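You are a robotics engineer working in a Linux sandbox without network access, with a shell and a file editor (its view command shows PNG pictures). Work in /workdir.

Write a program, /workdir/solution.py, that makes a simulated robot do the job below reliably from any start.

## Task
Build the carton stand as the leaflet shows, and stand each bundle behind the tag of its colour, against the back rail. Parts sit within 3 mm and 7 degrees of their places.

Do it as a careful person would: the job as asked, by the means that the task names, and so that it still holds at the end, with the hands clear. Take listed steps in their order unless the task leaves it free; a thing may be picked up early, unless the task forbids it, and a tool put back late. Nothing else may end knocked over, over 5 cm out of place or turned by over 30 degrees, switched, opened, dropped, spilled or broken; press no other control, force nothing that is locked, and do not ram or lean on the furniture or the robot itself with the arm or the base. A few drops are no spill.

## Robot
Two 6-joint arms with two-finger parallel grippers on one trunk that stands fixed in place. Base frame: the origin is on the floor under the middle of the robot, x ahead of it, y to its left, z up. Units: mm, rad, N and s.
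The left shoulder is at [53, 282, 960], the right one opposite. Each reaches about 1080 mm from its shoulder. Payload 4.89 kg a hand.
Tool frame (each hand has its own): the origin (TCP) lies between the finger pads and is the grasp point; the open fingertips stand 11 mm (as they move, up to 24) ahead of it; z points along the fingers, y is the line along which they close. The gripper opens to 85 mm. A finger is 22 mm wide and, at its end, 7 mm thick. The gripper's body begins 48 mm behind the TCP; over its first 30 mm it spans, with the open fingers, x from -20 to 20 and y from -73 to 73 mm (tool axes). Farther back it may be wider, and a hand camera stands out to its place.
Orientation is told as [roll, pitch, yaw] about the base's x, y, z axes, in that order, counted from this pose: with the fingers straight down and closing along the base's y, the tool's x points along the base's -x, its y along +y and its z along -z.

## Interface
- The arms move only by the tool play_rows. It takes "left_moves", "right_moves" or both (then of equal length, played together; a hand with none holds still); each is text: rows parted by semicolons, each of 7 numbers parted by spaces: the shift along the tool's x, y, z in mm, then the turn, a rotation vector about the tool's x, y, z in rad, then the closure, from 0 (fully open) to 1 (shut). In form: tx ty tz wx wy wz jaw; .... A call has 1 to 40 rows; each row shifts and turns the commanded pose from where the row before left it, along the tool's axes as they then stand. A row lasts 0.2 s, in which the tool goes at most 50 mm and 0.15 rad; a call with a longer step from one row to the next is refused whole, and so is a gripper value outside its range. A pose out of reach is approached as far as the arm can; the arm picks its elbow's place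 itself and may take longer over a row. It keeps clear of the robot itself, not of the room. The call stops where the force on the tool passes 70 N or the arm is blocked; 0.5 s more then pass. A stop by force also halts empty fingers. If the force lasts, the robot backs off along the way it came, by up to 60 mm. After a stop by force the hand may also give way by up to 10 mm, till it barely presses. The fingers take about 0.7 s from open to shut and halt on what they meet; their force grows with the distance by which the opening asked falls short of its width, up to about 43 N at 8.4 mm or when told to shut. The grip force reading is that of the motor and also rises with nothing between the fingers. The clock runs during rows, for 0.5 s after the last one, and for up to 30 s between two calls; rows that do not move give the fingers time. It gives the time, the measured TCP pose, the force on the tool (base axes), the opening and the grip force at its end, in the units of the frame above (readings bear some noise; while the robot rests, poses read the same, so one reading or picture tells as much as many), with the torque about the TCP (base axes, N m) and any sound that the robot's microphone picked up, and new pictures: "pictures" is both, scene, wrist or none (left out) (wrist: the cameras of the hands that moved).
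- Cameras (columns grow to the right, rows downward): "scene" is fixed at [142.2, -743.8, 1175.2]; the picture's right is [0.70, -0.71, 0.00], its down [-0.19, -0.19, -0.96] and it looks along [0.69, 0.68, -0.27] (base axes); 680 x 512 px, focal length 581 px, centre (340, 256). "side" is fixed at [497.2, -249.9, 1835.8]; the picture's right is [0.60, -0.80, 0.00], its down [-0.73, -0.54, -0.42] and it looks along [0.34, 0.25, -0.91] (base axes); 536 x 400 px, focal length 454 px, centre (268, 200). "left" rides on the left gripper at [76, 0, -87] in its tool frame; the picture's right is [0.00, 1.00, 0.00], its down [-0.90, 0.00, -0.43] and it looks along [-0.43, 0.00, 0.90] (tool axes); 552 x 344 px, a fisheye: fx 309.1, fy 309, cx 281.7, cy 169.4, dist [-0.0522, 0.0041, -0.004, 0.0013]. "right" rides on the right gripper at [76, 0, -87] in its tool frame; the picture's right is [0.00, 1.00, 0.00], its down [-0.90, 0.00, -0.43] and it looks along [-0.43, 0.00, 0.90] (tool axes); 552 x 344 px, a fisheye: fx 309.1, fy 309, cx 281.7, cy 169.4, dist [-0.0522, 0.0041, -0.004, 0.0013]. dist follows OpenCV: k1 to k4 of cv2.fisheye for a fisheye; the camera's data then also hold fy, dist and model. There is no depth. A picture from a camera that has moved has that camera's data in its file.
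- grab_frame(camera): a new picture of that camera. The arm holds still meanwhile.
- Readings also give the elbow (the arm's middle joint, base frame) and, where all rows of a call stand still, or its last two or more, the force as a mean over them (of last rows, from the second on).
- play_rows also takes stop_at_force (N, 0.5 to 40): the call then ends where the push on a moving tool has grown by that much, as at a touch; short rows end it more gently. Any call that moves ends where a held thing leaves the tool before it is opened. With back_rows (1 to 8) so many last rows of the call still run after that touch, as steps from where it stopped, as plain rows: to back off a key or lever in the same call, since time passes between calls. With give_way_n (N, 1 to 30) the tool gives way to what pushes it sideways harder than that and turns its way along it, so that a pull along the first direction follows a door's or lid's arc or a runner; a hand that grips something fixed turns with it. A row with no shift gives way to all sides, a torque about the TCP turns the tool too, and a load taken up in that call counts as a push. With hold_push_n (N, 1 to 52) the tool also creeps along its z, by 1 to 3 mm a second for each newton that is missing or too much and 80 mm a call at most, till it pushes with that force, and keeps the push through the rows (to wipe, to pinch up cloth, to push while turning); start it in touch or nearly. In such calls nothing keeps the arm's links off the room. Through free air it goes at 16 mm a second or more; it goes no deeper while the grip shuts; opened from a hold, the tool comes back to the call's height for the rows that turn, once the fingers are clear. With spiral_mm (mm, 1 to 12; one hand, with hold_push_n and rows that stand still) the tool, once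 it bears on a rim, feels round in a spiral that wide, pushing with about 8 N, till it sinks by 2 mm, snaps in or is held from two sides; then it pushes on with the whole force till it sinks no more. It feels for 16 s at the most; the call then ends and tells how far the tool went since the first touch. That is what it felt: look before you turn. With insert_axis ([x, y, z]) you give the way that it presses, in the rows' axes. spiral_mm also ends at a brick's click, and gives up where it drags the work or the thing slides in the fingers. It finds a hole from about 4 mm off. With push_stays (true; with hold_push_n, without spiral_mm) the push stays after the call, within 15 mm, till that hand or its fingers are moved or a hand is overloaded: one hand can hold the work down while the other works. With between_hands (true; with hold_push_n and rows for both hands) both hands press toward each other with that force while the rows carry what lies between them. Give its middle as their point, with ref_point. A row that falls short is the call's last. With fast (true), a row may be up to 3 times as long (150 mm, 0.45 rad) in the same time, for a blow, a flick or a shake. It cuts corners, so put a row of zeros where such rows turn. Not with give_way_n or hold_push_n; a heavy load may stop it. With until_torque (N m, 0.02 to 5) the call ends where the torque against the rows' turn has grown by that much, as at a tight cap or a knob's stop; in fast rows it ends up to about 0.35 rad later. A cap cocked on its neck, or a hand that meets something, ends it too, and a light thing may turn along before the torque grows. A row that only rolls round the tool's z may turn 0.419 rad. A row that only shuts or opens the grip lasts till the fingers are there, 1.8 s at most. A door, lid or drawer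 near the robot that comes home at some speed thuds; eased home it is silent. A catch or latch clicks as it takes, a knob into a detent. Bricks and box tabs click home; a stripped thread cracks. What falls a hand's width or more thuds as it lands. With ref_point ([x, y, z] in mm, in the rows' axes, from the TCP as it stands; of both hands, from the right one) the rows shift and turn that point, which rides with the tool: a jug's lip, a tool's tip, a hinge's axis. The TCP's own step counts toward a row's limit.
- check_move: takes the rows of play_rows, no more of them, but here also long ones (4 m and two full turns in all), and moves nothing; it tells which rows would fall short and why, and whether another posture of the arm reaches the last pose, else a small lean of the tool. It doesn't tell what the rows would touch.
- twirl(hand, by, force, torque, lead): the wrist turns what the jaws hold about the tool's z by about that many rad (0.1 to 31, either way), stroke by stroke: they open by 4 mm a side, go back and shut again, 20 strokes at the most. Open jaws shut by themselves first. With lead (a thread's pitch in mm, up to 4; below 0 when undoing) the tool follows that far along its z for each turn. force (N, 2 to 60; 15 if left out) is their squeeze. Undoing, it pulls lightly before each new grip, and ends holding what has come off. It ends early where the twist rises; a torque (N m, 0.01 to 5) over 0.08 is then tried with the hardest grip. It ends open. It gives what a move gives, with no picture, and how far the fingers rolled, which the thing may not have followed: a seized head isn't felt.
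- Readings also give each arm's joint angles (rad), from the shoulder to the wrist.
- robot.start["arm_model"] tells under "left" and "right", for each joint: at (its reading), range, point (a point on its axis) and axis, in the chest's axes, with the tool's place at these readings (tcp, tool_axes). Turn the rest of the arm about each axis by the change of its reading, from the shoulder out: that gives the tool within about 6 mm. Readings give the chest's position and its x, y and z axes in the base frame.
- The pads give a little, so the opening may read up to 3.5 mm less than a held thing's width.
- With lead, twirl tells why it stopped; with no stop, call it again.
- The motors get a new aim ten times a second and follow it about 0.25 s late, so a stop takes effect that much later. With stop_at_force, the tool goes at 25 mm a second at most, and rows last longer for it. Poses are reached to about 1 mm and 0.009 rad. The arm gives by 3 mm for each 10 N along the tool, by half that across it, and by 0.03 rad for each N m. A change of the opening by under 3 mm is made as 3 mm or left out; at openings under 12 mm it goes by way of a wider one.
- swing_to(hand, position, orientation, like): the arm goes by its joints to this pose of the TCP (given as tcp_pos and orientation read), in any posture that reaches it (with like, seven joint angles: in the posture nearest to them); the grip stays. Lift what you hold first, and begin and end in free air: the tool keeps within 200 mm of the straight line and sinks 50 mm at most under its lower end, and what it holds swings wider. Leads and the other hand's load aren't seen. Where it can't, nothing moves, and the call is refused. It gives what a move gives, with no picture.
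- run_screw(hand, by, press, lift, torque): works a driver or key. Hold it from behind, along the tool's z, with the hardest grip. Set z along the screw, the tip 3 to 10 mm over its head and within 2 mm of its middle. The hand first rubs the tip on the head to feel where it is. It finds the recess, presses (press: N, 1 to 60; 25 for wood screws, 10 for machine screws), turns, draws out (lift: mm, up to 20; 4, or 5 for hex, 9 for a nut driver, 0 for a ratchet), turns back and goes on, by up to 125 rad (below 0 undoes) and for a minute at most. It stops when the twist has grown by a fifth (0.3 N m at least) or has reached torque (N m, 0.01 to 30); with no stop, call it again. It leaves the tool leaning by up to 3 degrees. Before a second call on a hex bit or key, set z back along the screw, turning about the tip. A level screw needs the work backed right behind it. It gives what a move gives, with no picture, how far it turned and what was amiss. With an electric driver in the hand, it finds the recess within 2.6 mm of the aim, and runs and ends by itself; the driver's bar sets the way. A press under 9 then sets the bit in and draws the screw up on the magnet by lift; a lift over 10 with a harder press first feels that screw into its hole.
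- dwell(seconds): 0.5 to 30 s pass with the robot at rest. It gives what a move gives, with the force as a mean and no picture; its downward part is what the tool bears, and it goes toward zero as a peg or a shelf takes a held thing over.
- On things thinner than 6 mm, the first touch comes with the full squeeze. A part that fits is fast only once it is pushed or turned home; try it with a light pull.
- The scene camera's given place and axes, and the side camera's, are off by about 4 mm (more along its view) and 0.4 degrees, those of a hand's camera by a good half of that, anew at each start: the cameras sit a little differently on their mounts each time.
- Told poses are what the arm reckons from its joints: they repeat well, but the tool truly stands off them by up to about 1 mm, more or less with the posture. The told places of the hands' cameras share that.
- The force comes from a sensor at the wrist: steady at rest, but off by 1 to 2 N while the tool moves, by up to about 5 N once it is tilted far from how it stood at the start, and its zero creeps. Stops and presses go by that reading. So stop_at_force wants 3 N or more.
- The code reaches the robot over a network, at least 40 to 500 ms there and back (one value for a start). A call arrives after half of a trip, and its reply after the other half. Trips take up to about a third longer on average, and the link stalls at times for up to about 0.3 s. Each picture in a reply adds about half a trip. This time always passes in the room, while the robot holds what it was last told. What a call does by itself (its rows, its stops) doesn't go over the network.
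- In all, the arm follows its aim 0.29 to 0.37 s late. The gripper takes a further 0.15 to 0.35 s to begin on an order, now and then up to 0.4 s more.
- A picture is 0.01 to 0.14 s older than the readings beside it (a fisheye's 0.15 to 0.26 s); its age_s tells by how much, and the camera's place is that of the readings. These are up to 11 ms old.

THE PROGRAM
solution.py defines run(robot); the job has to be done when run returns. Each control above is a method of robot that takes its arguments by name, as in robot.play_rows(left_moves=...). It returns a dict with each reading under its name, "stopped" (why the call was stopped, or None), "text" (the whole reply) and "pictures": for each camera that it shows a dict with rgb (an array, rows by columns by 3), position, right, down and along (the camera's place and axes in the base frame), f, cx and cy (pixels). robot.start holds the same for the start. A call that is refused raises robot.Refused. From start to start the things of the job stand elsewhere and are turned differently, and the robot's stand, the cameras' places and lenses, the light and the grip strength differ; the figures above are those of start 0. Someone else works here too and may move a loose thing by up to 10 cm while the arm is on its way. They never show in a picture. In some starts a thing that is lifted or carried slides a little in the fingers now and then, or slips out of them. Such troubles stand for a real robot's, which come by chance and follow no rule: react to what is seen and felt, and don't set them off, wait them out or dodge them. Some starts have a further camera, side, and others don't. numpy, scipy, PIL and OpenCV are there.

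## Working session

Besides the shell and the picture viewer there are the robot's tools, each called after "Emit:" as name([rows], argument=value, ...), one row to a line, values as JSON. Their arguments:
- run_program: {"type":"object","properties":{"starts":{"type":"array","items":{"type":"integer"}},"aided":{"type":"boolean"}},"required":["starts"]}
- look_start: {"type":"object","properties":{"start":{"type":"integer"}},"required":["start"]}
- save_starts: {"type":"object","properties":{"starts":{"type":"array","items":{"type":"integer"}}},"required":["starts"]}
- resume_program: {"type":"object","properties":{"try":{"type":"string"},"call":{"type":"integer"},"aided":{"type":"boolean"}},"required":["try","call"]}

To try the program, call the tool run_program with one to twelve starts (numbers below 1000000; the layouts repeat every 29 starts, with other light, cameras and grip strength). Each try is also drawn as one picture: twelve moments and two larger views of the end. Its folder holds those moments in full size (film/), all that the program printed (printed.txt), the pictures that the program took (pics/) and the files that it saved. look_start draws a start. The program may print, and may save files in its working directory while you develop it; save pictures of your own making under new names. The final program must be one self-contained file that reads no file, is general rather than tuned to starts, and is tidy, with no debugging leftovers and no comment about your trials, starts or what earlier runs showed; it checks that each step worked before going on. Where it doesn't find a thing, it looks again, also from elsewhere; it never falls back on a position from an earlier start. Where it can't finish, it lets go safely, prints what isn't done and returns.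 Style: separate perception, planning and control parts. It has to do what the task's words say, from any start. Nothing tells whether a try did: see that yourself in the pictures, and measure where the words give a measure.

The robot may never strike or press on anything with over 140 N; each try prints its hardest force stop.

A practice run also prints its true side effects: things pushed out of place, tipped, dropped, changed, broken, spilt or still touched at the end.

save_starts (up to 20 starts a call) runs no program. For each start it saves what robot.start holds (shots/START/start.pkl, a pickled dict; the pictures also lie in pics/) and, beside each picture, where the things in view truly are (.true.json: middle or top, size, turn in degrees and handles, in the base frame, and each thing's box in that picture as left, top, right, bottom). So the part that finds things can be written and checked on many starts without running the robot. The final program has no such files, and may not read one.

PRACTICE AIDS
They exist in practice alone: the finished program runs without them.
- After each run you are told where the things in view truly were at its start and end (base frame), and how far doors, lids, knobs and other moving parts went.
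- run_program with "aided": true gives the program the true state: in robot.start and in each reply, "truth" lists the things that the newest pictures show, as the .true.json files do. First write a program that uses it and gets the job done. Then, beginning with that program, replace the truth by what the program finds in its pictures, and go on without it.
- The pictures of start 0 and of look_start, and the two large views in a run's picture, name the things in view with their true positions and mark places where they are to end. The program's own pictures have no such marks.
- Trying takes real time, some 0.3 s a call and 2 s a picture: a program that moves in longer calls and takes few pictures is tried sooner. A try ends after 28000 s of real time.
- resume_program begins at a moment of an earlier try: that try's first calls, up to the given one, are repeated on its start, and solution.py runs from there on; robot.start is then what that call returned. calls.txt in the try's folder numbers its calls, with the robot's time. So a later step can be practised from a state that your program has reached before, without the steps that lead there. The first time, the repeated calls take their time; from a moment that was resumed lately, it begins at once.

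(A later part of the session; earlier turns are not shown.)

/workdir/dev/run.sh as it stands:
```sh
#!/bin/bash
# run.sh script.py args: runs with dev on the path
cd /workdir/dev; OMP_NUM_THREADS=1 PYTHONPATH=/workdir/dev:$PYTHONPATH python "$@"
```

```bash
cd /workdir; sed -n 1,330p src/d_perception.py
```

```text
# ======================================================================================
# Perception
# ======================================================================================

# For each tint: the mix of red, green and blue that is high on it, and the least step that counts as an edge.
TINTS = {"yellow": ((0.6, 0.4, -1.0), 7.0), "bright": ((0.5, 0.5, 0.0), 12.0), "dark": ((-1.3, 0.0, 0.3), 12.0),
         "grey": ((-1.0, 0.0, 1.1), 7.0), "red": ((1.0, -1.25, 0.0), 8.0), "orange": ((1.0, -1.2, 0.0), 6.0),
         "green": ((-1.0, 1.0, 0.0), 9.0), "blue": ((-1.0, 0.0, 1.0), 10.0)}
HUES = {"yellow": (43, 10), "red": (2, 11), "orange": (25, 7), "green": (130, 35), "blue": (220, 25)}

# How far a fit may move a pose, as standard deviations of its twist.
STILL = np.array([0.8, 0.8, 0.5, 0.003, 0.003, 0.012])
RESTING = np.array([5, 5, 1.0, 0.006, 0.006, 0.1])
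AT_ANY_HEIGHT = np.array([30, 30, 30, 0.005, 0.005, 0.2])
FREE = np.array([4, 4, 4, 0.08, 0.08, 0.08])
SEATED = np.array([1.0, 1.0, 0.6, 0.012, 0.012, 0.012])
RIDING = SEATED / 2
PINCHED = np.array([1.2, 0.6, 1.2, 0.008, 0.015, 0.005])
SLIDING = np.array([5, 0.6, 5, 0.02, 0.12, 0.01])
ROLLING = np.array([0, 0, 0, 0.04, 0, 0])  # what a hoop has more in its holes
ARM_ERROR = np.array([0.6, 0.6, 0.6, 0.001, 0.001, 0.001])
MOUNT_ERROR = np.array([3, 3, 4, 0.006, 0.006, 0.006])
GLOOM = 45.0  # where the picture is darker, a missing edge tells nothing
BLOOM = 0.5  # pixels by which a whole outline may look too wide or too narrow
# How far edges are looked for, round by round, in mm.
NEAR, MIDDLING, FAR = (2, 1.5, 1), (5, 3, 2, 1.5, 1), (10, 6, 4, 2.5, 1.5, 1)


class Lens:
    """A camera's projection, in its own axes: right, down, along."""

    def __init__(self, picture):
        self.focal = np.array([picture["f"], picture.get("fy", picture["f"])])
        self.centre = np.array([picture["cx"], picture["cy"]])
        self.terms = np.r_[np.asarray(picture["dist"], float)[::-1], 1.0]
        self.size = np.array(picture["rgb"].shape[1::-1])

    def project(self, points):
        radius = np.hypot(points[..., 0], points[..., 1]) + 1e-9
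        angle = np.minimum(np.arctan2(radius, points[..., 2]), 1.4)
        scale = angle * np.polyval(self.terms, angle ** 2) / radius
        return points[..., :2] * scale[..., None] * self.focal + self.centre

    def shows(self, pixels, border=4):
        return ((pixels > border) & (pixels < self.size - 1 - border)).all(-1)


class View:
    """One picture of a hand camera, with the camera's pose and the robot's own parts in its way."""

    def __init__(self, picture, arm, scene):
        self.hand, self.lens, self.scene = arm.hand, Lens(picture), scene
        axes = frame(np.array(picture["down"], float), np.array(picture["along"], float))
        self.pose = pose(picture["position"], axes) @ arm.camera_fix
        self.blind = Boxes.joined(other.boxes(with_camera=other is not arm) for other in scene.arms.values())
        rgb = cv2.GaussianBlur(np.asarray(picture["rgb"], np.float32), (0, 0), 0.6)
        self.rgb = rgb * (150 / max(np.percentile(rgb[..., 1], 90), 30))
        self._channels, self._likeness = {}, {}

    def project(self, points):
        return self.lens.project(apply(inverse(self.pose), points))

    def before_bench(self, points):
        """Which points are seen against the bench round the kit, not against the leaflet or whatever lies about."""
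        eye = self.pose[:3, 3]
        share = (eye[2] - (self.scene.level or 0)) / np.maximum(eye[2] - points[:, 2], 1e-3)
        return self.scene.on_bench(eye + share[:, None] * (points - eye))

    def channel(self, tint):
        if tint not in self._channels:
            self._channels[tint] = self.rgb @ np.float32(TINTS[tint][0])
        return self._channels[tint]

    def likeness(self, tint):
        """From 0 to about 1: how much each pixel looks like the tint."""
        if tint not in self._likeness:
            hue, _, value = cv2.split(cv2.cvtColor(cv2.GaussianBlur(self.rgb, (0, 0), 0.8), cv2.COLOR_RGB2HSV))
            if tint in HUES:
                middle, width = HUES[tint]
                saturation = np.ptp(self.rgb, axis=2) / (value + 15)
                like = np.exp(-0.5 * (((hue - middle + 180) % 360 - 180) / width) ** 2) * (saturation - 0.15) / 0.4
                if tint in ("red", "orange"):
                    like *= np.clip((self.channel(tint) / (value + 15) - 0.02) / 0.15, 0, 1)
            elif tint == "grey":
                like = (2 * self.rgb[..., 2] - self.rgb[..., 0] - 60) / 100
            else:
                like = (cv2.morphologyEx(self.channel(tint), cv2.MORPH_TOPHAT, np.ones((17, 17))) - 15) / 60
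            self._likeness[tint] = np.clip(like, 0, 1).astype(np.float32)
        return self._likeness[tint]


def sample(image, pixels):
    pixels = np.asarray(pixels, np.float32)
    return cv2.remap(image, pixels[..., 0], pixels[..., 1], cv2.INTER_LINEAR, borderMode=cv2.BORDER_REPLICATE)


# ---- Fitting shapes to edges ---------------------------------------------------------

Outline = namedtuple("Outline", "index points pixels tangent across slope crease faint")


def outline(lens, camera, shape, where, blockers):
    """The shape's edge points that the camera sees.

    tangent and across are the edge's directions in the picture, slope is how far the point's
    picture moves across the edge, outward, as the point shifts. At a crease a top meets a side
    of the same tint, and only the light tells them apart. Creases are faint, and so are the
    edges of a face that is seen at a graze.
    """
    eye, rotation, to_camera = camera[:3, 3], where[:3, :3], inverse(camera)
    points = apply(where, shape.points)
    along, outward, normals, beside = (axis @ rotation.T for axis in (shape.along, shape.outward, shape.normals, shape.beside))
    sight = unit(points - eye)
    wire, tip, fold = shape.forms == WIRE, shape.forms == TIP, shape.beside.any(1)
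    outward[wire] = unit(np.cross(along[wire], sight[wire]))
    along[tip] = unit(np.cross(outward[tip], sight[tip]))
    outward[tip] = np.cross(sight[tip], along[tip])
    points[wire | tip] += WIRE_RADIUS * outward[wire | tip]
    pixels = lens.project(apply(to_camera, points))
    facing, facing_beside = -dot(normals, sight), -dot(beside, sight)
    crease = (facing_beside > 0.15) & ((normals - beside)[:, 2] > 0.6)
    seen = (wire | tip | ((facing > 0) & (crease | (facing_beside <= 0)))) & (abs(dot(along, sight)) < 0.95)
    index = np.flatnonzero(seen & lens.shows(pixels))
    points, pixels, outward, crease = points[index], pixels[index], outward[index], crease[index]
    motion = (lens.project(apply(to_camera, points[:, None] + 0.1 * np.eye(3))) - pixels[:, None]) / 0.1
    tangent = unit(np.einsum("nji,nj->ni", motion, along[index]))
    across = tangent[:, ::-1] * [1, -1]
    across *= np.sign(np.einsum("ni,nji,nj->n", across, motion, outward))[:, None]
    slope = np.einsum("ni,nji->nj", across, motion)
    pitch = dot(slope, outward) + 1e-9
    inside = points - np.minimum(2.5 / pitch, 4)[:, None] * outward
    hidden = (blockers.grown(1.2).hides(eye, np.vstack([points, inside])).reshape(2, -1).any(0)
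              | shape.boxes.at(where).grown(1.0).hides(eye, points - 16 * sight[index]))
    keep = ~hidden & ((pitch * shape.depths[index] > 2.5) | (fold[index] & ~crease))
    faint = crease | ((shape.forms == FLAT) & (facing < 0.2))[index]
    return Outline(*(column[keep] for column in (index, points, pixels, tangent, across, slope, crease, faint)))


Edges = namedtuple("Edges", "points slope miss found scale")


def find_edges(view, camera, shape, where, blockers, reach):
    """Looks across each visible edge of the shape, reach mm to both sides, for that edge in the picture.

    For each edge point: miss is how many pixels farther out the edge was found, found whether
    it was, and scale the pixels that 1 mm takes.
    """
    index, points, pixels, tangent, across, slope, crease, faint = outline(view.lens, camera, shape, where, blockers)
    if not len(index):
        return Edges(points, slope, np.zeros(0), np.zeros(0, bool), np.zeros(0))
    scale = np.linalg.norm(slope, axis=1)
    span = np.clip(reach * scale, 2.0, 30.0)
    steps = np.arange(-np.ceil(span.max()) - 0.5, np.ceil(span.max()) + 0.6, 0.5)
    tints = np.where(crease, "bright", shape.tints[index])
    least = np.array([TINTS[tint][1] for tint in tints])

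    def drops(origins):
        """By how much the tint falls off outward, at each step from the origins."""
        line = origins[:, None] + np.arange(steps[0] - 1, steps[-1] + 1.1, 0.5)[:, None] * across[:, None]
        profile = np.zeros(line.shape[:2])
        for tint in set(tints):
            rows = tints == tint
            profile[rows] = np.mean([sample(view.channel(tint), line[rows] + k * tangent[rows, None]) for k in (-1, 0, 1)], 0)
        return profile[:, :-4] - profile[:, 4:]

    drop = drops(pixels)
    strength = np.maximum(drop, 0)
    if shape.wires:
        other_side = -drops(pixels - 2 * WIRE_RADIUS * scale[:, None] * across) * (shape.forms[index] == WIRE)[:, None]
        strength = np.sqrt(strength * (np.maximum(cv2.dilate(other_side, np.ones((1, 5))), 0) + least[:, None]))
    peaks = (drop[:, 1:-1] >= drop[:, :-2]) & (drop[:, 1:-1] > drop[:, 2:]) & (abs(steps[1:-1]) <= span[:, None])
    worth = peaks * strength[:, 1:-1] * np.exp(-0.5 * (steps[1:-1] / (0.8 * span[:, None])) ** 2)
    best, rows = worth.argmax(1) + 1, np.arange(len(index))
    before, top, after = (drop[rows, best + k] for k in (-1, 0, 1))
    miss = steps[best] + np.clip(0.25 * (after - before) / np.maximum(2 * top - before - after, 1e-6), -0.25, 0.25)
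    found = (worth.max(1) > 0) & (top > least)
    lit = sample(view.rgb, pixels[:, None] + np.array([-2.5, 2.5])[:, None] * across[:, None]).max((1, 2)) > GLOOM
    telling = lit & ~faint & view.before_bench(points)
    return Edges(*(column[found | telling] for column in (points, slope, miss, found, scale)))


def lever(edges, pivot):
    """How each edge point's picture moves with a twist along and about the pivot's axes."""
    return np.hstack([edges.slope @ pivot[:3, :3], np.cross(edges.points - pivot[:3, 3], edges.slope) @ pivot[:3, :3]])


def support_of(rows, hits):
    """How well the edges that were found bear out a pose, from 0 to 1.

    It is their share of all visible edges, but less where those that tell of some one way of
    moving are missing, as the ends are for a rail that has slid along its length.
    """
    rows = rows / (np.linalg.norm(rows[:, :3], axis=1, keepdims=True) + 1e-9) * np.repeat([1, 0.008], 3)
    found, visible = (some.T @ some + 2 * np.eye(6) for some in (rows[hits], rows))
    return min(hits.sum() / max(len(hits), 1), 0.3 + np.linalg.eigvals(np.linalg.solve(visible, found)).real.min())


class Item:
    """A shape to be fitted: a first guess at its pose, and its leeway along and about the axes of a pivot."""

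    def __init__(self, shape, guess, leeway, pivot=None, rides=False):
        self.shape, self.guess, self.leeway = shape, guess, leeway
        self.pivot = pose(apply(guess, shape.middle)) if pivot is None else pivot
        self.rides = rides  # whether it also moves with the first item of the fit

    def motion(self, twist):
        return self.pivot @ nudged(np.eye(4), twist) @ inverse(self.pivot)


Fit = namedtuple("Fit", "pose support count")


def fit(views, items, others, reaches, mounts=None):
    """Fits the items' poses to the edges in the views, all together; gives a Fit for each.

    others are the boxes that may hide them. Each view's own pose gives by the arm's error. With
    mounts, a dict, the cameras' true places on the hands are fitted too and entered there. count
    is the number of visible edge points; the first item's include those of all that ride on it.
    """
    hands = sorted({view.hand for view in views}) if mounts is not None else []
    leeway = np.concatenate([item.leeway for item in items] + [ARM_ERROR] * len(views) + [MOUNT_ERROR] * len(hands))
    state = np.zeros((len(leeway) // 6, 6))
    rounds, repeats = [*reaches, None], 3
    while rounds:
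        reach = rounds.pop(0)
        motions = [item.motion(twist) for item, twist in zip(items, state)]
        motions = [motions[0] @ motion if item.rides else motion for item, motion in zip(items, motions)]
        poses = [motion @ item.guess for item, motion in zip(items, motions)]
        bodies = [item.shape.boxes.at(where) for item, where in zip(items, poses)]
        normal, pull = np.diag(leeway ** -2.0), -state.ravel() / leeway ** 2
        levers, hits = [[] for _ in items], [[] for _ in items]
        for (v, view), (i, item) in itertools.product(enumerate(views, len(items)), enumerate(items)):
            m = len(items) + len(views) + hands.index(view.hand) if hands else None
            camera = (view.pose @ nudged(np.eye(4), state[m]) if hands else view.pose) @ nudged(np.eye(4), state[v])
            blockers = Boxes.joined([others, view.blind, *bodies[:i], *bodies[i + 1:]])
            edges = find_edges(view, camera, item.shape, poses[i], blockers, reach or 1)
            rows = np.zeros((len(edges.miss), *state.shape))
            rows[:, [v, m] if hands else [v]] = -lever(edges, camera)[:, None]
            for k in (i, 0) if item.rides else (i,):
                rows[:, k] = lever(edges, motions[k] @ items[k].pivot)
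                levers[k].append(rows[:, k])
                hits[k].append(edges.found & (abs(edges.miss) < np.maximum(0.8 * edges.scale, 1.2)))
            rows = rows.reshape(len(rows), state.size)
            width = np.maximum(0.4 * (reach or 1) * edges.scale, 0.8)
            weight = edges.found / (1 + (edges.miss / width) ** 2) ** 2
            weighted = rows.T * weight
            weighted -= np.outer(weighted.sum(1), weight) / (weight.sum() + BLOOM ** -2)
            normal += weighted @ rows
            pull += weighted @ edges.miss
        if reach:
            step = np.linalg.solve(normal, pull).reshape(-1, 6)
            state += step
            if repeats and reach > 2 and abs(step[:len(items), :3]).max() > reach / 3:
                rounds, repeats = [reach, *rounds], repeats - 1
    if hands:
        mounts.update({hand: nudged(np.eye(4), twist) for hand, twist in zip(hands, state[-len(hands):])})
    return [Fit(where, support_of(np.vstack(levers[i]), np.concatenate(hits[i])), sum(map(len, hits[i])))
            for i, where in enumerate(poses)]


def likeliest(views, trials, others):
    """Makes each trial, (items, reaches), till one fits well; a later one counts only if it is clearly better."""
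    best, best_worth = None, -1
    for items, reaches in trials:
        fits = fit(views, items, others, reaches)
        worth = (fits[0].support + fits[-1].support * min(1, fits[-1].count / 60)) / 2
        if worth > best_worth + 0.05:
            best, best_worth = fits, worth
        if best_worth > 0.92:
            break
    return best


def convincing(result):
    return result.count >= 30 and result.support >= 0.68


def beyond_doubt(result):
    return result.count > 100 and result.support > 0.85


def refuted(result, least_count=30):
    return result.count >= least_count and result.support < 0.5


def clearest(views, shape, where, blockers):
    """The few views that show the shape at this pose best."""
    def shown(view):
        return np.linalg.norm(outline(view.lens, view.pose, shape, where, Boxes.joined([blockers, view.blind])).slope)

    return sorted(views, key=shown)[-4:]


# ---- Searching -----------------------------------------------------------------------

def top_pattern(shape, heading, cell):
    """The upright shape from above as a template that sums to zero, and the height of what it shows."""
    rotation = turn(heading * Z)
    tops = [corners @ rotation.T for corners, normal in shape.faces if normal[2] > 0.9]
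    wires = [ends @ rotation.T for ends in shape.wires]
    height = max(piece[:, 2].max() for piece in tops + wires)
    rim = 50 if shape.kind == "base" else 10
    half = int((np.linalg.norm(shape.boxes.corners()[..., :2], axis=-1).max() + 1.5 * rim) / cell)
    inside, body = np.zeros((2, 2 * half + 1, 2 * half + 1), np.uint8)

    def pixels(points):
        return np.round((points[:, :2] / cell + half) * 16).astype(np.int32)

    for corners in tops:
        cv2.fillConvexPoly(inside, pixels(corners), 1, shift=4)
    for ends in wires:
        if ends[:, 2].min() > height - 2:
            cv2.polylines(inside, [pixels(ends)], False, 1, max(1, int(2 * WIRE_RADIUS / cell) - 1), shift=4)
    for corners in shape.boxes.corners():
        cv2.fillConvexPoly(body, cv2.convexHull(pixels(corners @ rotation.T)), 1, shift=4)
    ring = int(rim / cell) * 2 + 1
    outside = cv2.dilate(body, np.ones((ring, ring), np.uint8)) * (1 - inside)
    return (inside / inside.sum() - outside / outside.sum()).astype(np.float32), height


def search_upright(views, shape, level, area, count, others):
    """First guesses at the shape's pose, best first, where it stands upright on a top at this level.

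    area is (x0, x1, y0, y1). The views are laid flat at the height of the shape's top and compared
    with its pattern at every heading.
    """
    cell = {"base": 4.0, "rail": 3.0, "bundle": 3.0}.get(shape.kind, 2.0)
    origin_z = level - shape.boxes.corners()[..., 2].min()
    template, height = top_pattern(shape, 0, cell)
    pad = len(template) // 2
```

```bash
cd /workdir/dev; ./run.sh replay.py 041_start71 149 150 227 228
```

```text
(no output)
```

View /workdir/dev/a.png

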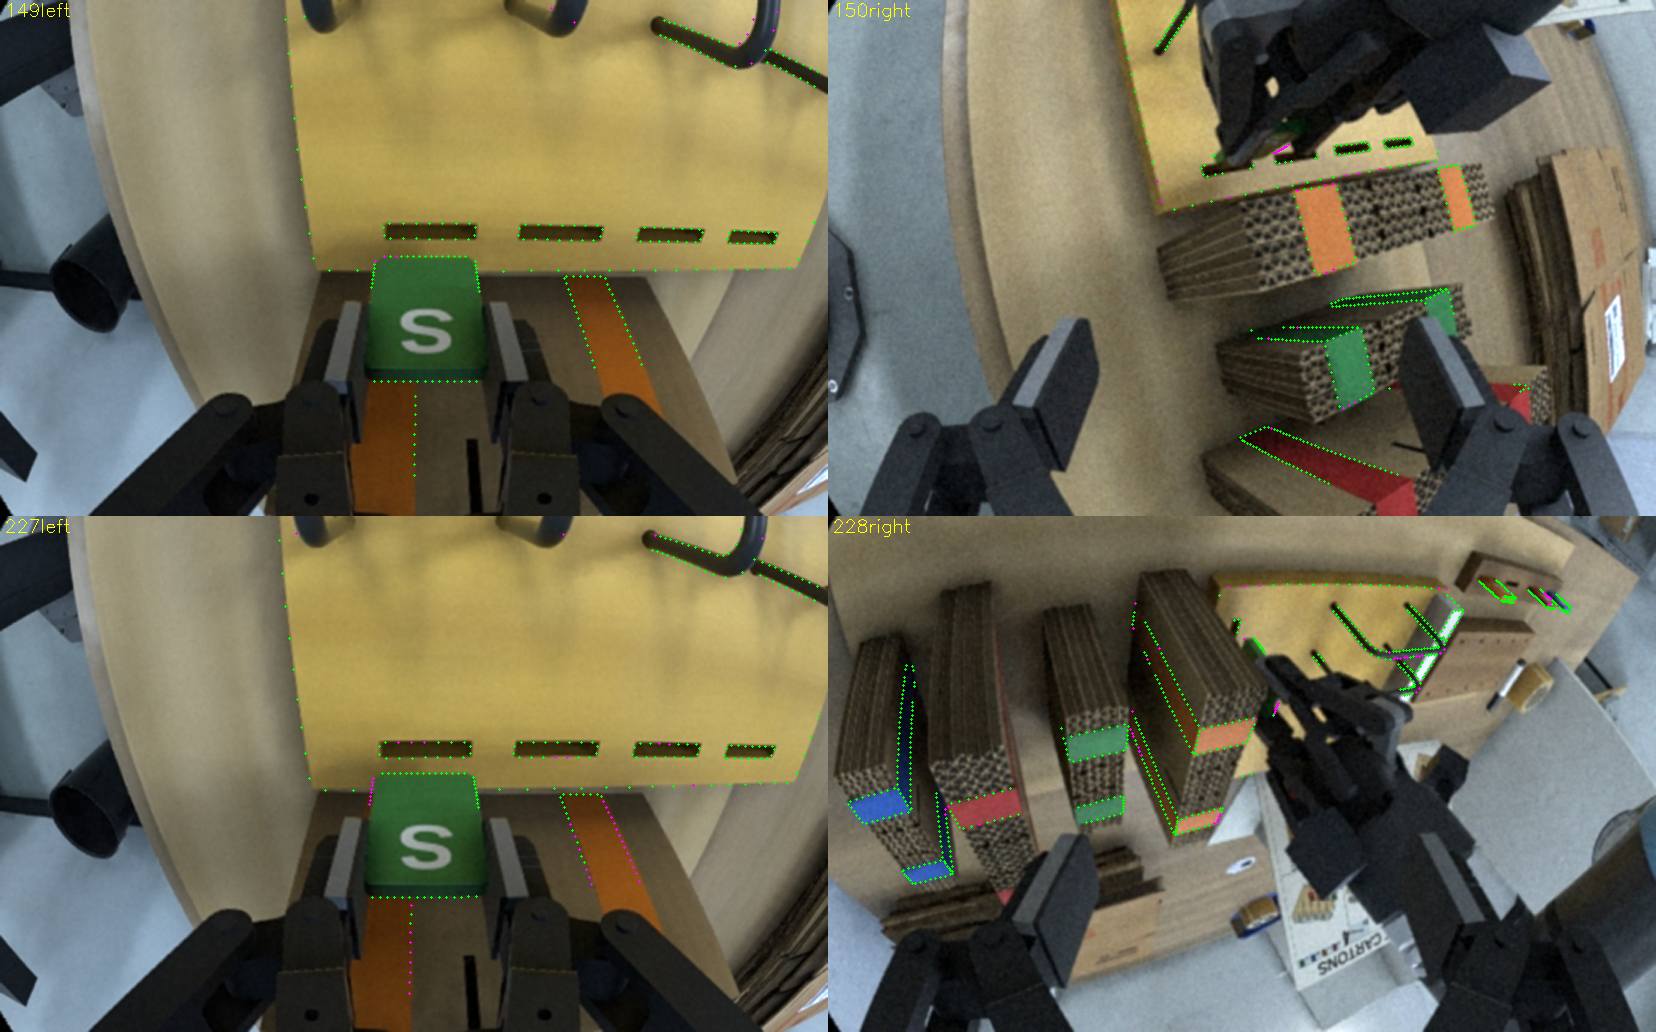

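```bash
cd /workdir; sed -n 330,656p src/d_perception.py
```

```text
    pad = len(template) // 2
    xs, ys = (np.arange(low - pad * cell, high + pad * cell, cell) for low, high in (area[:2], area[2:]))
    plane = np.stack([*np.meshgrid(xs, ys), np.full((len(ys), len(xs)), origin_z + height)], -1)
    total, weights = np.zeros((2, *plane.shape[:2]), np.float32)
    for view in views:
        pixels = view.project(plane)
        coarse, hiding = plane[::4, ::4], Boxes.joined([view.blind, others]).grown(1.2)
        hidden = np.array([hiding.hides(view.pose[:3, 3], row) for row in coarse], np.float32)
        clear = cv2.resize(hidden, plane.shape[1::-1]) < 0.1
        weight = view.lens.shows(pixels) * clear * (300 / np.linalg.norm(plane - view.pose[:3, 3], axis=2)) ** 2
        total += weight * sample(view.likeness(shape.tint), pixels)
        weights += weight
    flat = (total + 0.03 * total.sum() / max(weights.sum(), 1e-6)) / (weights + 0.03)
    step = {"base": 5, "rail": 3, "tag": 12}.get(shape.kind, 6) * DEG
    headings = np.arange(0, np.pi / 2 if shape.kind == "base" else np.pi, step)
    scores = np.array([cv2.matchTemplate(flat.astype(np.float32), top_pattern(shape, heading, cell)[0], cv2.TM_CCORR)
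                       for heading in headings])
    best, which = scores.max(0), scores.argmax(0)
    guesses = []
    while len(guesses) < count and best.max() > 0.08:
        row, column = np.unravel_index(best.argmax(), best.shape)
        guesses.append(pose((xs[column + pad], ys[row + pad], origin_z), turn(headings[which[row, column]] * Z)))
        cv2.circle(best, (int(column), int(row)), int(14 / cell), 0, -1)
    return guesses


def tinted_cells(views, tint, cells, others):
    """For a block of points in space: how much each has the tint in all views that see it, if they do from well apart."""
    likeness, shown = [], []
    for view in views:
        pixels = view.project(cells.reshape(-1, *cells.shape[2:]))
        shown.append(view.lens.shows(pixels).ravel())
        likeness.append(sample(view.likeness(tint), pixels).ravel() * shown[-1])
    likely = np.flatnonzero(np.sum(likeness, 0) > 0.2 * np.maximum(np.sum(shown, 0), 4))
    likeness, shown, points = np.array(likeness)[:, likely], np.array(shown)[:, likely], cells.reshape(-1, 3)[likely]
    for view, row in zip(views, shown):
        hiding = Boxes.joined([view.blind, others]).grown(1.2)
        for some in np.array_split(np.flatnonzero(row), row.sum() // 1000 + 1):
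            row[some] = ~hiding.hides(view.pose[:3, 3], points[some])
    votes, count = shown & (likeness > 0.3), shown.sum(0)
    sights = sum(row[:, None] * unit(points - view.pose[:3, 3]) for view, row in zip(views, votes))
    parallax = votes.sum(0) - np.linalg.norm(sights, axis=1)
    mean = np.exp((shown * np.log(likeness + 0.1)).sum(0) / (count + 1e-9))
    tinted = np.zeros(cells.shape[:3], np.float32)
    on_bench = (votes & [view.before_bench(points) for view in views]).any(0)
    tinted.flat[likely] = (on_bench & (votes.sum(0) >= 3) & (parallax > 0.08)) * (mean - 0.3 / (count + 1))
    return tinted


def on_its_sides(where):
    """The rail's pose rolled about its length till it lies level, on a wide side and on a narrow one."""
    along = where[:3, 1]
    level = unit(np.cross(along, Z))
    return [pose(where[:3, 3], frame(along, up)) for up in (level, np.cross(level, along))]


def search_fallen(views, shape, spot, level, others, cell=3.0):
    """First guesses at the shape's pose, best first, however it may lie round this spot.

    Poses are drawn by chance through the space that has the shape's tint, and the best are bred on.
    Faces count as they are turned up to the light: they should have the tint, and what is beside them not.
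    """
    size = np.array([130, 130, 68])
    corner = np.r_[spot[:2] - cell * size[:2] / 2, level - 3.5 * cell]
    tint = tinted_cells(views, shape.tint, corner + cell * np.indices(size).transpose(1, 2, 3, 0), others)
    tint = np.pad(tint[1:-1, 1:-1, 1:-1], 1)
    tinted = tint > 0.35
    if tinted.sum() < 10:
        return []
    distance, chance = distance_transform_edt(~tinted) * cell, np.random.default_rng(0)
    some = chance.choice(np.flatnonzero(shape.tints == shape.tint), 40 if shape.wires else 64, replace=False)
    outward = np.cross(shape.along, Y)[some] if shape.wires else shape.outward[some]
    core = shape.points[some] - shape.middle - (0 if shape.wires else 2.5 * outward + shape.normals[some])
    probes = np.vstack([core, core + 9 * outward])

    def scores(middles, rotations, blur):
        at = (middles[:, None] + probes @ rotations.transpose(0, 2, 1) - corner) / cell
        inner, outer = np.split(np.ravel_multi_index(np.round(at).astype(int).transpose(2, 0, 1), size, mode="clip"), 2, 1)
        merit = np.exp(-0.5 * (distance.flat[inner] / blur) ** 2) + tint.flat[inner] - tint.flat[outer]
        light = np.clip(0.25 + rotations[:, 2] @ shape.normals[some].T, 0, 1)
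        return (light * merit * (at[:, :len(core), 2] > -1)).sum(1) / light.sum(1)

    draws = 80000
    rotations = Rotation.from_quat(chance.normal(size=(draws, 4))).as_matrix()
    middles = corner + cell * chance.choice(np.argwhere(tinted), draws) - np.einsum("nij,nj->ni", rotations, chance.choice(core, draws))
    worth = scores(middles, rotations, 8)
    for blur, keep in ((8, 1200), (7, 800), (6, 500), (5, 300), (4, 200), (3, 150), (2.5, 100), (2, 60), (2, 60)):
        best = np.argsort(-worth)[:keep].repeat(30)
        twists = chance.normal(0, 0.7 * blur, (len(best), 6)) * chance.random((len(best), 1))
        middles = middles[best] + twists[:, :3]
        rotations = Rotation.from_rotvec(twists[:, 3:] / core.std(0).max() / 1.5).as_matrix() @ rotations[best]
        worth = scores(middles, rotations, blur)
        best = worth.reshape(keep, 30).argmax(1) + 30 * np.arange(keep)
        middles, rotations, worth = middles[best], rotations[best], worth[best]
    found, guesses = [pose(middles[k], rotations[k]) for k in np.argsort(-worth)], []
    for guess in [way for where in found for way in (*on_its_sides(where), where)] if shape.kind == "rail" else found:
        guess = guess @ pose(-shape.middle)
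        if all(np.linalg.norm(apply(guess, shape.points[some])[:, None] - apply(other, shape.points), axis=2).min(1).max() > 5
               for other in guesses):
            guesses.append(guess)
        if len(guesses) == 9:
            break
    return guesses


# ---- Keeping track of the parts ------------------------------------------------------

def resting(shape, where, level):
    """The nearest pose in which the shape lies flat on a top at this level."""
    axis = np.argmax(abs(where[2, :3]))
    up = where[:3, axis] * np.sign(where[2, axis])
    flat = pose(where[:3, 3], turn(unit(np.cross(up, Z)) * np.arccos(min(up[2], 1))) @ where[:3, :3])
    return shifted(flat, (level - shape.boxes.at(flat).corners()[..., 2].min()) * Z)


def holder_at(scene, part, where):
    """The piece of holder round a part, if at this pose it stands in one; only parts as laid out tell where holders are."""
    floor = scene.level + HOLDER_FLOOR
    on_base = abs(apply(inverse(scene.base.pose), where[:3, 3])[:2]).max() < BASE_HALF
    if part.kind not in HOLDER_PIECES or on_base or where[2, 2] < 0.98 or abs(where[2, 3] - floor) > 5:
        return None
    known = Boxes.joined(other.holder for other in scene.parts if other.kind == part.kind)
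    if part.picked_at is not None and known.distance_to(Boxes(where[:3, 3], (1, 1, 1))) > 0:
        return None
    return Boxes.spanning(HOLDER_PIECES[part.kind]).at(resting(part.shape, where, floor))


def note(scene, part, where):
    """Notes where a part is; one that all but lies flat on the board, the base or its holder's floor is taken to."""
    on_base, holder = inverse(scene.base.pose) @ where, holder_at(scene, part, where)
    part.pose, part.lost_at = where, None
    part.seat = on_base if any(close(on_base, place, *AT_PLACE) for place in part.places) else None
    part.holder = holder or part.holder
    for height in () if part.seat is not None else (HOLDER_FLOOR,) if holder else (0, BASE_THICKNESS):
        flat = resting(part.shape, where, scene.level + height)
        if close(where, flat, 2.0, 1.5 * DEG):
            part.pose = flat


def right_way_up(shape, where, views, blockers):
    """Of the two ways in which a box can lie here: that with a tag's letter or a bundle's bands on top, else the more upright."""
    def in_sight(view, points):
        hidden = Boxes.joined([blockers, view.blind]).hides(view.pose[:3, 3], points)
        return view.lens.shows(view.project(points)).all() and not hidden.any()

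    ways = [where, where @ pose(2 * shape.middle, turn(np.pi * X))] if shape.kind != "hoop" else [where]
    merits = np.array([way[2, 2] for way in ways])
    for view in views if shape.kind == "tag" else ():
        facing = unit(apply(inverse(where), view.pose[:3, 3]))[0]
        letter = [(np.sign(facing) * TAG_SIZE[0] / 2, y, LETTER_HEIGHT + z) for y in range(-8, 9, 2) for z in range(-6, 7, 2)]
        patches = np.array([apply(way, letter) for way in ways])
        if in_sight(view, patches.reshape(-1, 3)):
            merits += abs(facing) * sample(view.rgb, view.project(patches)).min(2).mean(1) / 3
    for view, (n, way), (corners, normal) in itertools.product(views, enumerate(ways), shape.faces if shape.kind == "bundle" else ()):
        patch = apply(way, (corners + corners.mean(0)) / 2)
        facing = unit(view.pose[:3, 3] - patch[0]) @ way[:3, 2]
        if normal[2] > 0 and facing > 0.15 and in_sight(view, patch):
            merits[n] += 10 * facing * (sample(view.likeness(shape.tint), view.project(patch[None])).mean() - 0.25)
    return ways[merits.argmax()]


def fit_part(scene, part, views, guesses):
    """Fits one part by itself; guesses are (item, reaches), the likeliest first."""
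    where = guesses[0][0].guess
    others = Boxes.joined([scene.solids(without=[part]), holder_at(scene, part, where) or Boxes()])
    return likeliest(clearest(views, part.shape, where, others), [([item], reaches) for item, reaches in guesses], others)[0]


def track(scene, part, views):
    """Brings a part's pose up to date, or takes it as lost where the views show that it is no longer there.

    What is sunk in the stand can hardly move and is often all but hidden, so it takes more to think otherwise of it.
    """
    sunk = part.seat is not None and ENTRY_DEPTH[part.kind] > 0
    loose = [(Item(part.shape, part.pose, leeway), reaches) for leeway, reaches in ((STILL, NEAR), (RESTING, FAR), (FREE, FAR))]
    result = fit_part(scene, part, views, guesses_in_place(scene, part, part.seat) if sunk else loose)
    moved = not close(result.pose, part.pose, 2.5, 3 * DEG)
    if beyond_doubt(result) and moved if sunk else convincing(result):
        note(scene, part, result.pose)
    elif refuted(result, 130) and not scene.missing() if sunk else refuted(result) or moved and result.count >= 30:
        part.lose()


def stand_items(scene, where, leeway, without=None):
    """The base at this pose, with the parts that sit in it."""
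    return [Item(scene.base.shape, where, leeway)] + [Item(part.shape, where @ part.seat, RIDING, rides=True)
                                                      for part in scene.seated() if part is not without]


def round_stand(scene, without=None):
    return scene.solids(without=[scene.base, *scene.seated(), without])


def track_stand(scene, views):
    """Brings the base's pose up to date; False where the views show that it is no longer there."""
    base = scene.base
    trials = [(stand_items(scene, base.pose, leeway), reaches) for leeway, reaches in ((STILL, NEAR), (RESTING, FAR))]
    result = likeliest(clearest(views, base.shape, base.pose, Boxes()), trials, round_stand(scene))[0]
    if convincing(result):
        scene.set_base(resting(base.shape, result.pose, scene.level))
    return not refuted(result)


def fit_by_stand(scene, part, views, guesses):
    """Fits a part together with the stand, so that the cameras' own errors cancel; gives its pose or None.

    guesses are (item, reaches) for the part, the likeliest first.
    """
    base = scene.base
    trials = ((stand_items(scene, base.pose, STILL if reaches is NEAR else RESTING, part) + [item], reaches)
              for item, reaches in guesses)
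    stand, *_, result = likeliest(views, trials, round_stand(scene, part))
    if refuted(stand) or not convincing(result):
        return None
    scene.set_base(resting(base.shape, stand.pose, scene.level))
    return base.pose @ inverse(stand.pose) @ result.pose


def guesses_in_hand(scene, arm, views):
    """How the held part may lie: as it was gripped, or as it best fits of the ways to slide and swing between the pads."""
    part, pivot = arm.held, arm.held.pose @ arm.grip.site
    yield Item(part.shape, part.pose, PINCHED, pivot), NEAR
    plumb = pose(pivot[:3, 3], frame(Z + 0.1 * pivot[:3, 2], pivot[:3, 1]))
    slips = itertools.product((0, 10, -10), (0, -10, -20, 8), (0, 0.22, -0.22, 0.45, -0.45, 0.75, -0.75, 1.1, -1.1))
    poses = [plumb @ pose((aside, up, 0), turn(swing * Z)) @ inverse(plumb) @ part.pose
             for aside, up, swing in sorted(slips, key=lambda slip: np.linalg.norm(np.multiply(slip, (1.5, 1, 40))))]
    trials = [([Item(part.shape, where, SLIDING, pivot)], FAR) for where in poses]
    yield Item(part.shape, likeliest(views, trials, scene.solids(without=[part]))[0].pose, SLIDING, pivot), MIDDLING


def guesses_in_place(scene, part, place):
    """How a part may lie that was let go in this place: seated, or caught on the way."""
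    where = scene.base.pose @ place
    pivot = where @ pose(ENTRY_DEPTH[part.kind] / 2 * Z)
    return [(Item(part.shape, where, SEATED + ROLLING * (part.kind == "hoop"), pivot), MIDDLING),
            (Item(part.shape, where, FREE), FAR)]


def locate_base(scene, views, levels, area):
    """Searches the area for the base, on a top near one of these levels; tells whether it was found."""
    shape, others, fits = scene.base.shape, round_stand(scene), []
    for level in levels:
        for guess in search_upright(views, shape, level, area, 1, others):
            rough = fit(views, [Item(shape, guess, AT_ANY_HEIGHT)], others, (16, 12, 8, 6))[0].pose
            for quarter in range(4):
                turned = rough @ pose(rotation=turn(quarter * np.pi / 2 * Z))
                fits.append(fit(views, stand_items(scene, turned, AT_ANY_HEIGHT), others, FAR[1:])[0])
    best = max(filter(convincing, fits), key=lambda result: result.support, default=None)
    if best is None or best.support < 0.8:
        return False
    scene.level = scene.level or best.pose[2, 3] - BASE_THICKNESS
    scene.set_base(resting(shape, best.pose, scene.level))
    return True


def calibrate(scene, views):
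    """Finds how the cameras truly sit on the hands, from views of the base; tells whether they showed it."""
    base, mounts = scene.base, {}
    result = fit(views, [Item(base.shape, base.pose, AT_ANY_HEIGHT)], Boxes(), (8, 6, 4, 3, 2, 1.5, 1), mounts)[0]
    if result.support < 0.8:
        return False
    for hand, mount in mounts.items():
        scene.arms[hand].camera_fix = scene.arms[hand].camera_fix @ mount
    scene.level = result.pose[2, 3] - BASE_THICKNESS
    scene.set_base(resting(base.shape, result.pose, scene.level))
    return True


def locate(scene, parts, views):
    """Searches for these parts, which look alike: in their places, fallen, in their holder, or upright on a top."""
    def taken():
        return Boxes.joined(part.boxes().grown(2) for part in scene.located()[1:])

    def accept(result):
        if waiting and scene.on_bench(apply(result.pose, shape.middle)) and shape.boxes.at(result.pose).distance_to(taken()) > -5:
            part = waiting.pop(0)
            note(scene, part, right_way_up(shape, result.pose, views, scene.solids(without=[part])))

    shape, waiting, doubtful = parts[0].shape, list(parts), []
    lost = [part for part in parts if part.lost_at is not None]
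    x, y = scene.base.pose[:2, 3]
    heights = (HOLDER_FLOOR,) if shape.kind in HOLDER_PIECES else (0, BASE_THICKNESS)[:1 + bool(lost)]
    guesses = [(scene.base.pose @ place, FREE / 2) for part in lost[:1] for place in part.places[::2]]
    guesses += [(guess, FREE) for part in lost for guess in search_fallen(views, shape, part.lost_at, scene.level, scene.solids())]
    for height in heights:
        upright = search_upright(views, shape, scene.level + height, (x - 330, x + 230, y - 560, y + 560),
                                 30 if shape.kind == "hoop" else 8, taken())
        guesses += [(guess, RESTING) for guess in upright
                    if shape.kind not in HOLDER_PIECES or any(holder_at(scene, part, guess) for part in parts)]
    for guess, leeway in guesses:
        if waiting and shape.boxes.at(guess).distance_to(taken()) > -7:
            result = fit_part(scene, waiting[0], views, [(Item(shape, guess, leeway), FAR)])
            if beyond_doubt(result):
                accept(result)
            elif convincing(result) and result.count > 60:
                doubtful.append(result)
    for result in sorted(doubtful, key=lambda result: -result.support * result.count ** 0.25):
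        accept(result)


def take_stock(scene, views):
    """Searches the views for the parts that are missing; tags come last, as the bands have their colours."""
    groups = [[part] for part in (*scene.bundles[::-1], scene.rail)] + [scene.hoops]
    for step in (groups, [[tag] for tag in scene.tags]):
        known = -1
        while known < len(scene.located()) and (step is groups or all(part.pose is not None for part in scene.bundles)):
            known = len(scene.located())
            for group in step:
                missing = [part for part in group if part.pose is None]
                if missing:
                    locate(scene, missing, views)


def review(scene, views):
    """Brings up to date all that is not in a hand, the bundles in their bays closely; tells whether the base was seen."""
    x, y = scene.base.pose[:2, 3]
    if not (track_stand(scene, views) or locate_base(scene, views, [scene.level], (x - 160, x + 160, y - 160, y + 160))):
        return False
    for part in scene.located()[1:]:
        if not scene.holder_of(part):
            track(scene, part, views)
    for bundle in (bundle for bundle in scene.bundles if bundle.seat is not None):
        best = clearest(views, bundle.shape, bundle.pose, scene.solids(without=[bundle]))
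        seen = fit_by_stand(scene, bundle, best, [(Item(bundle.shape, bundle.pose, RESTING), MIDDLING)])
        note(scene, bundle, bundle.pose if seen is None else seen)
    return True
```

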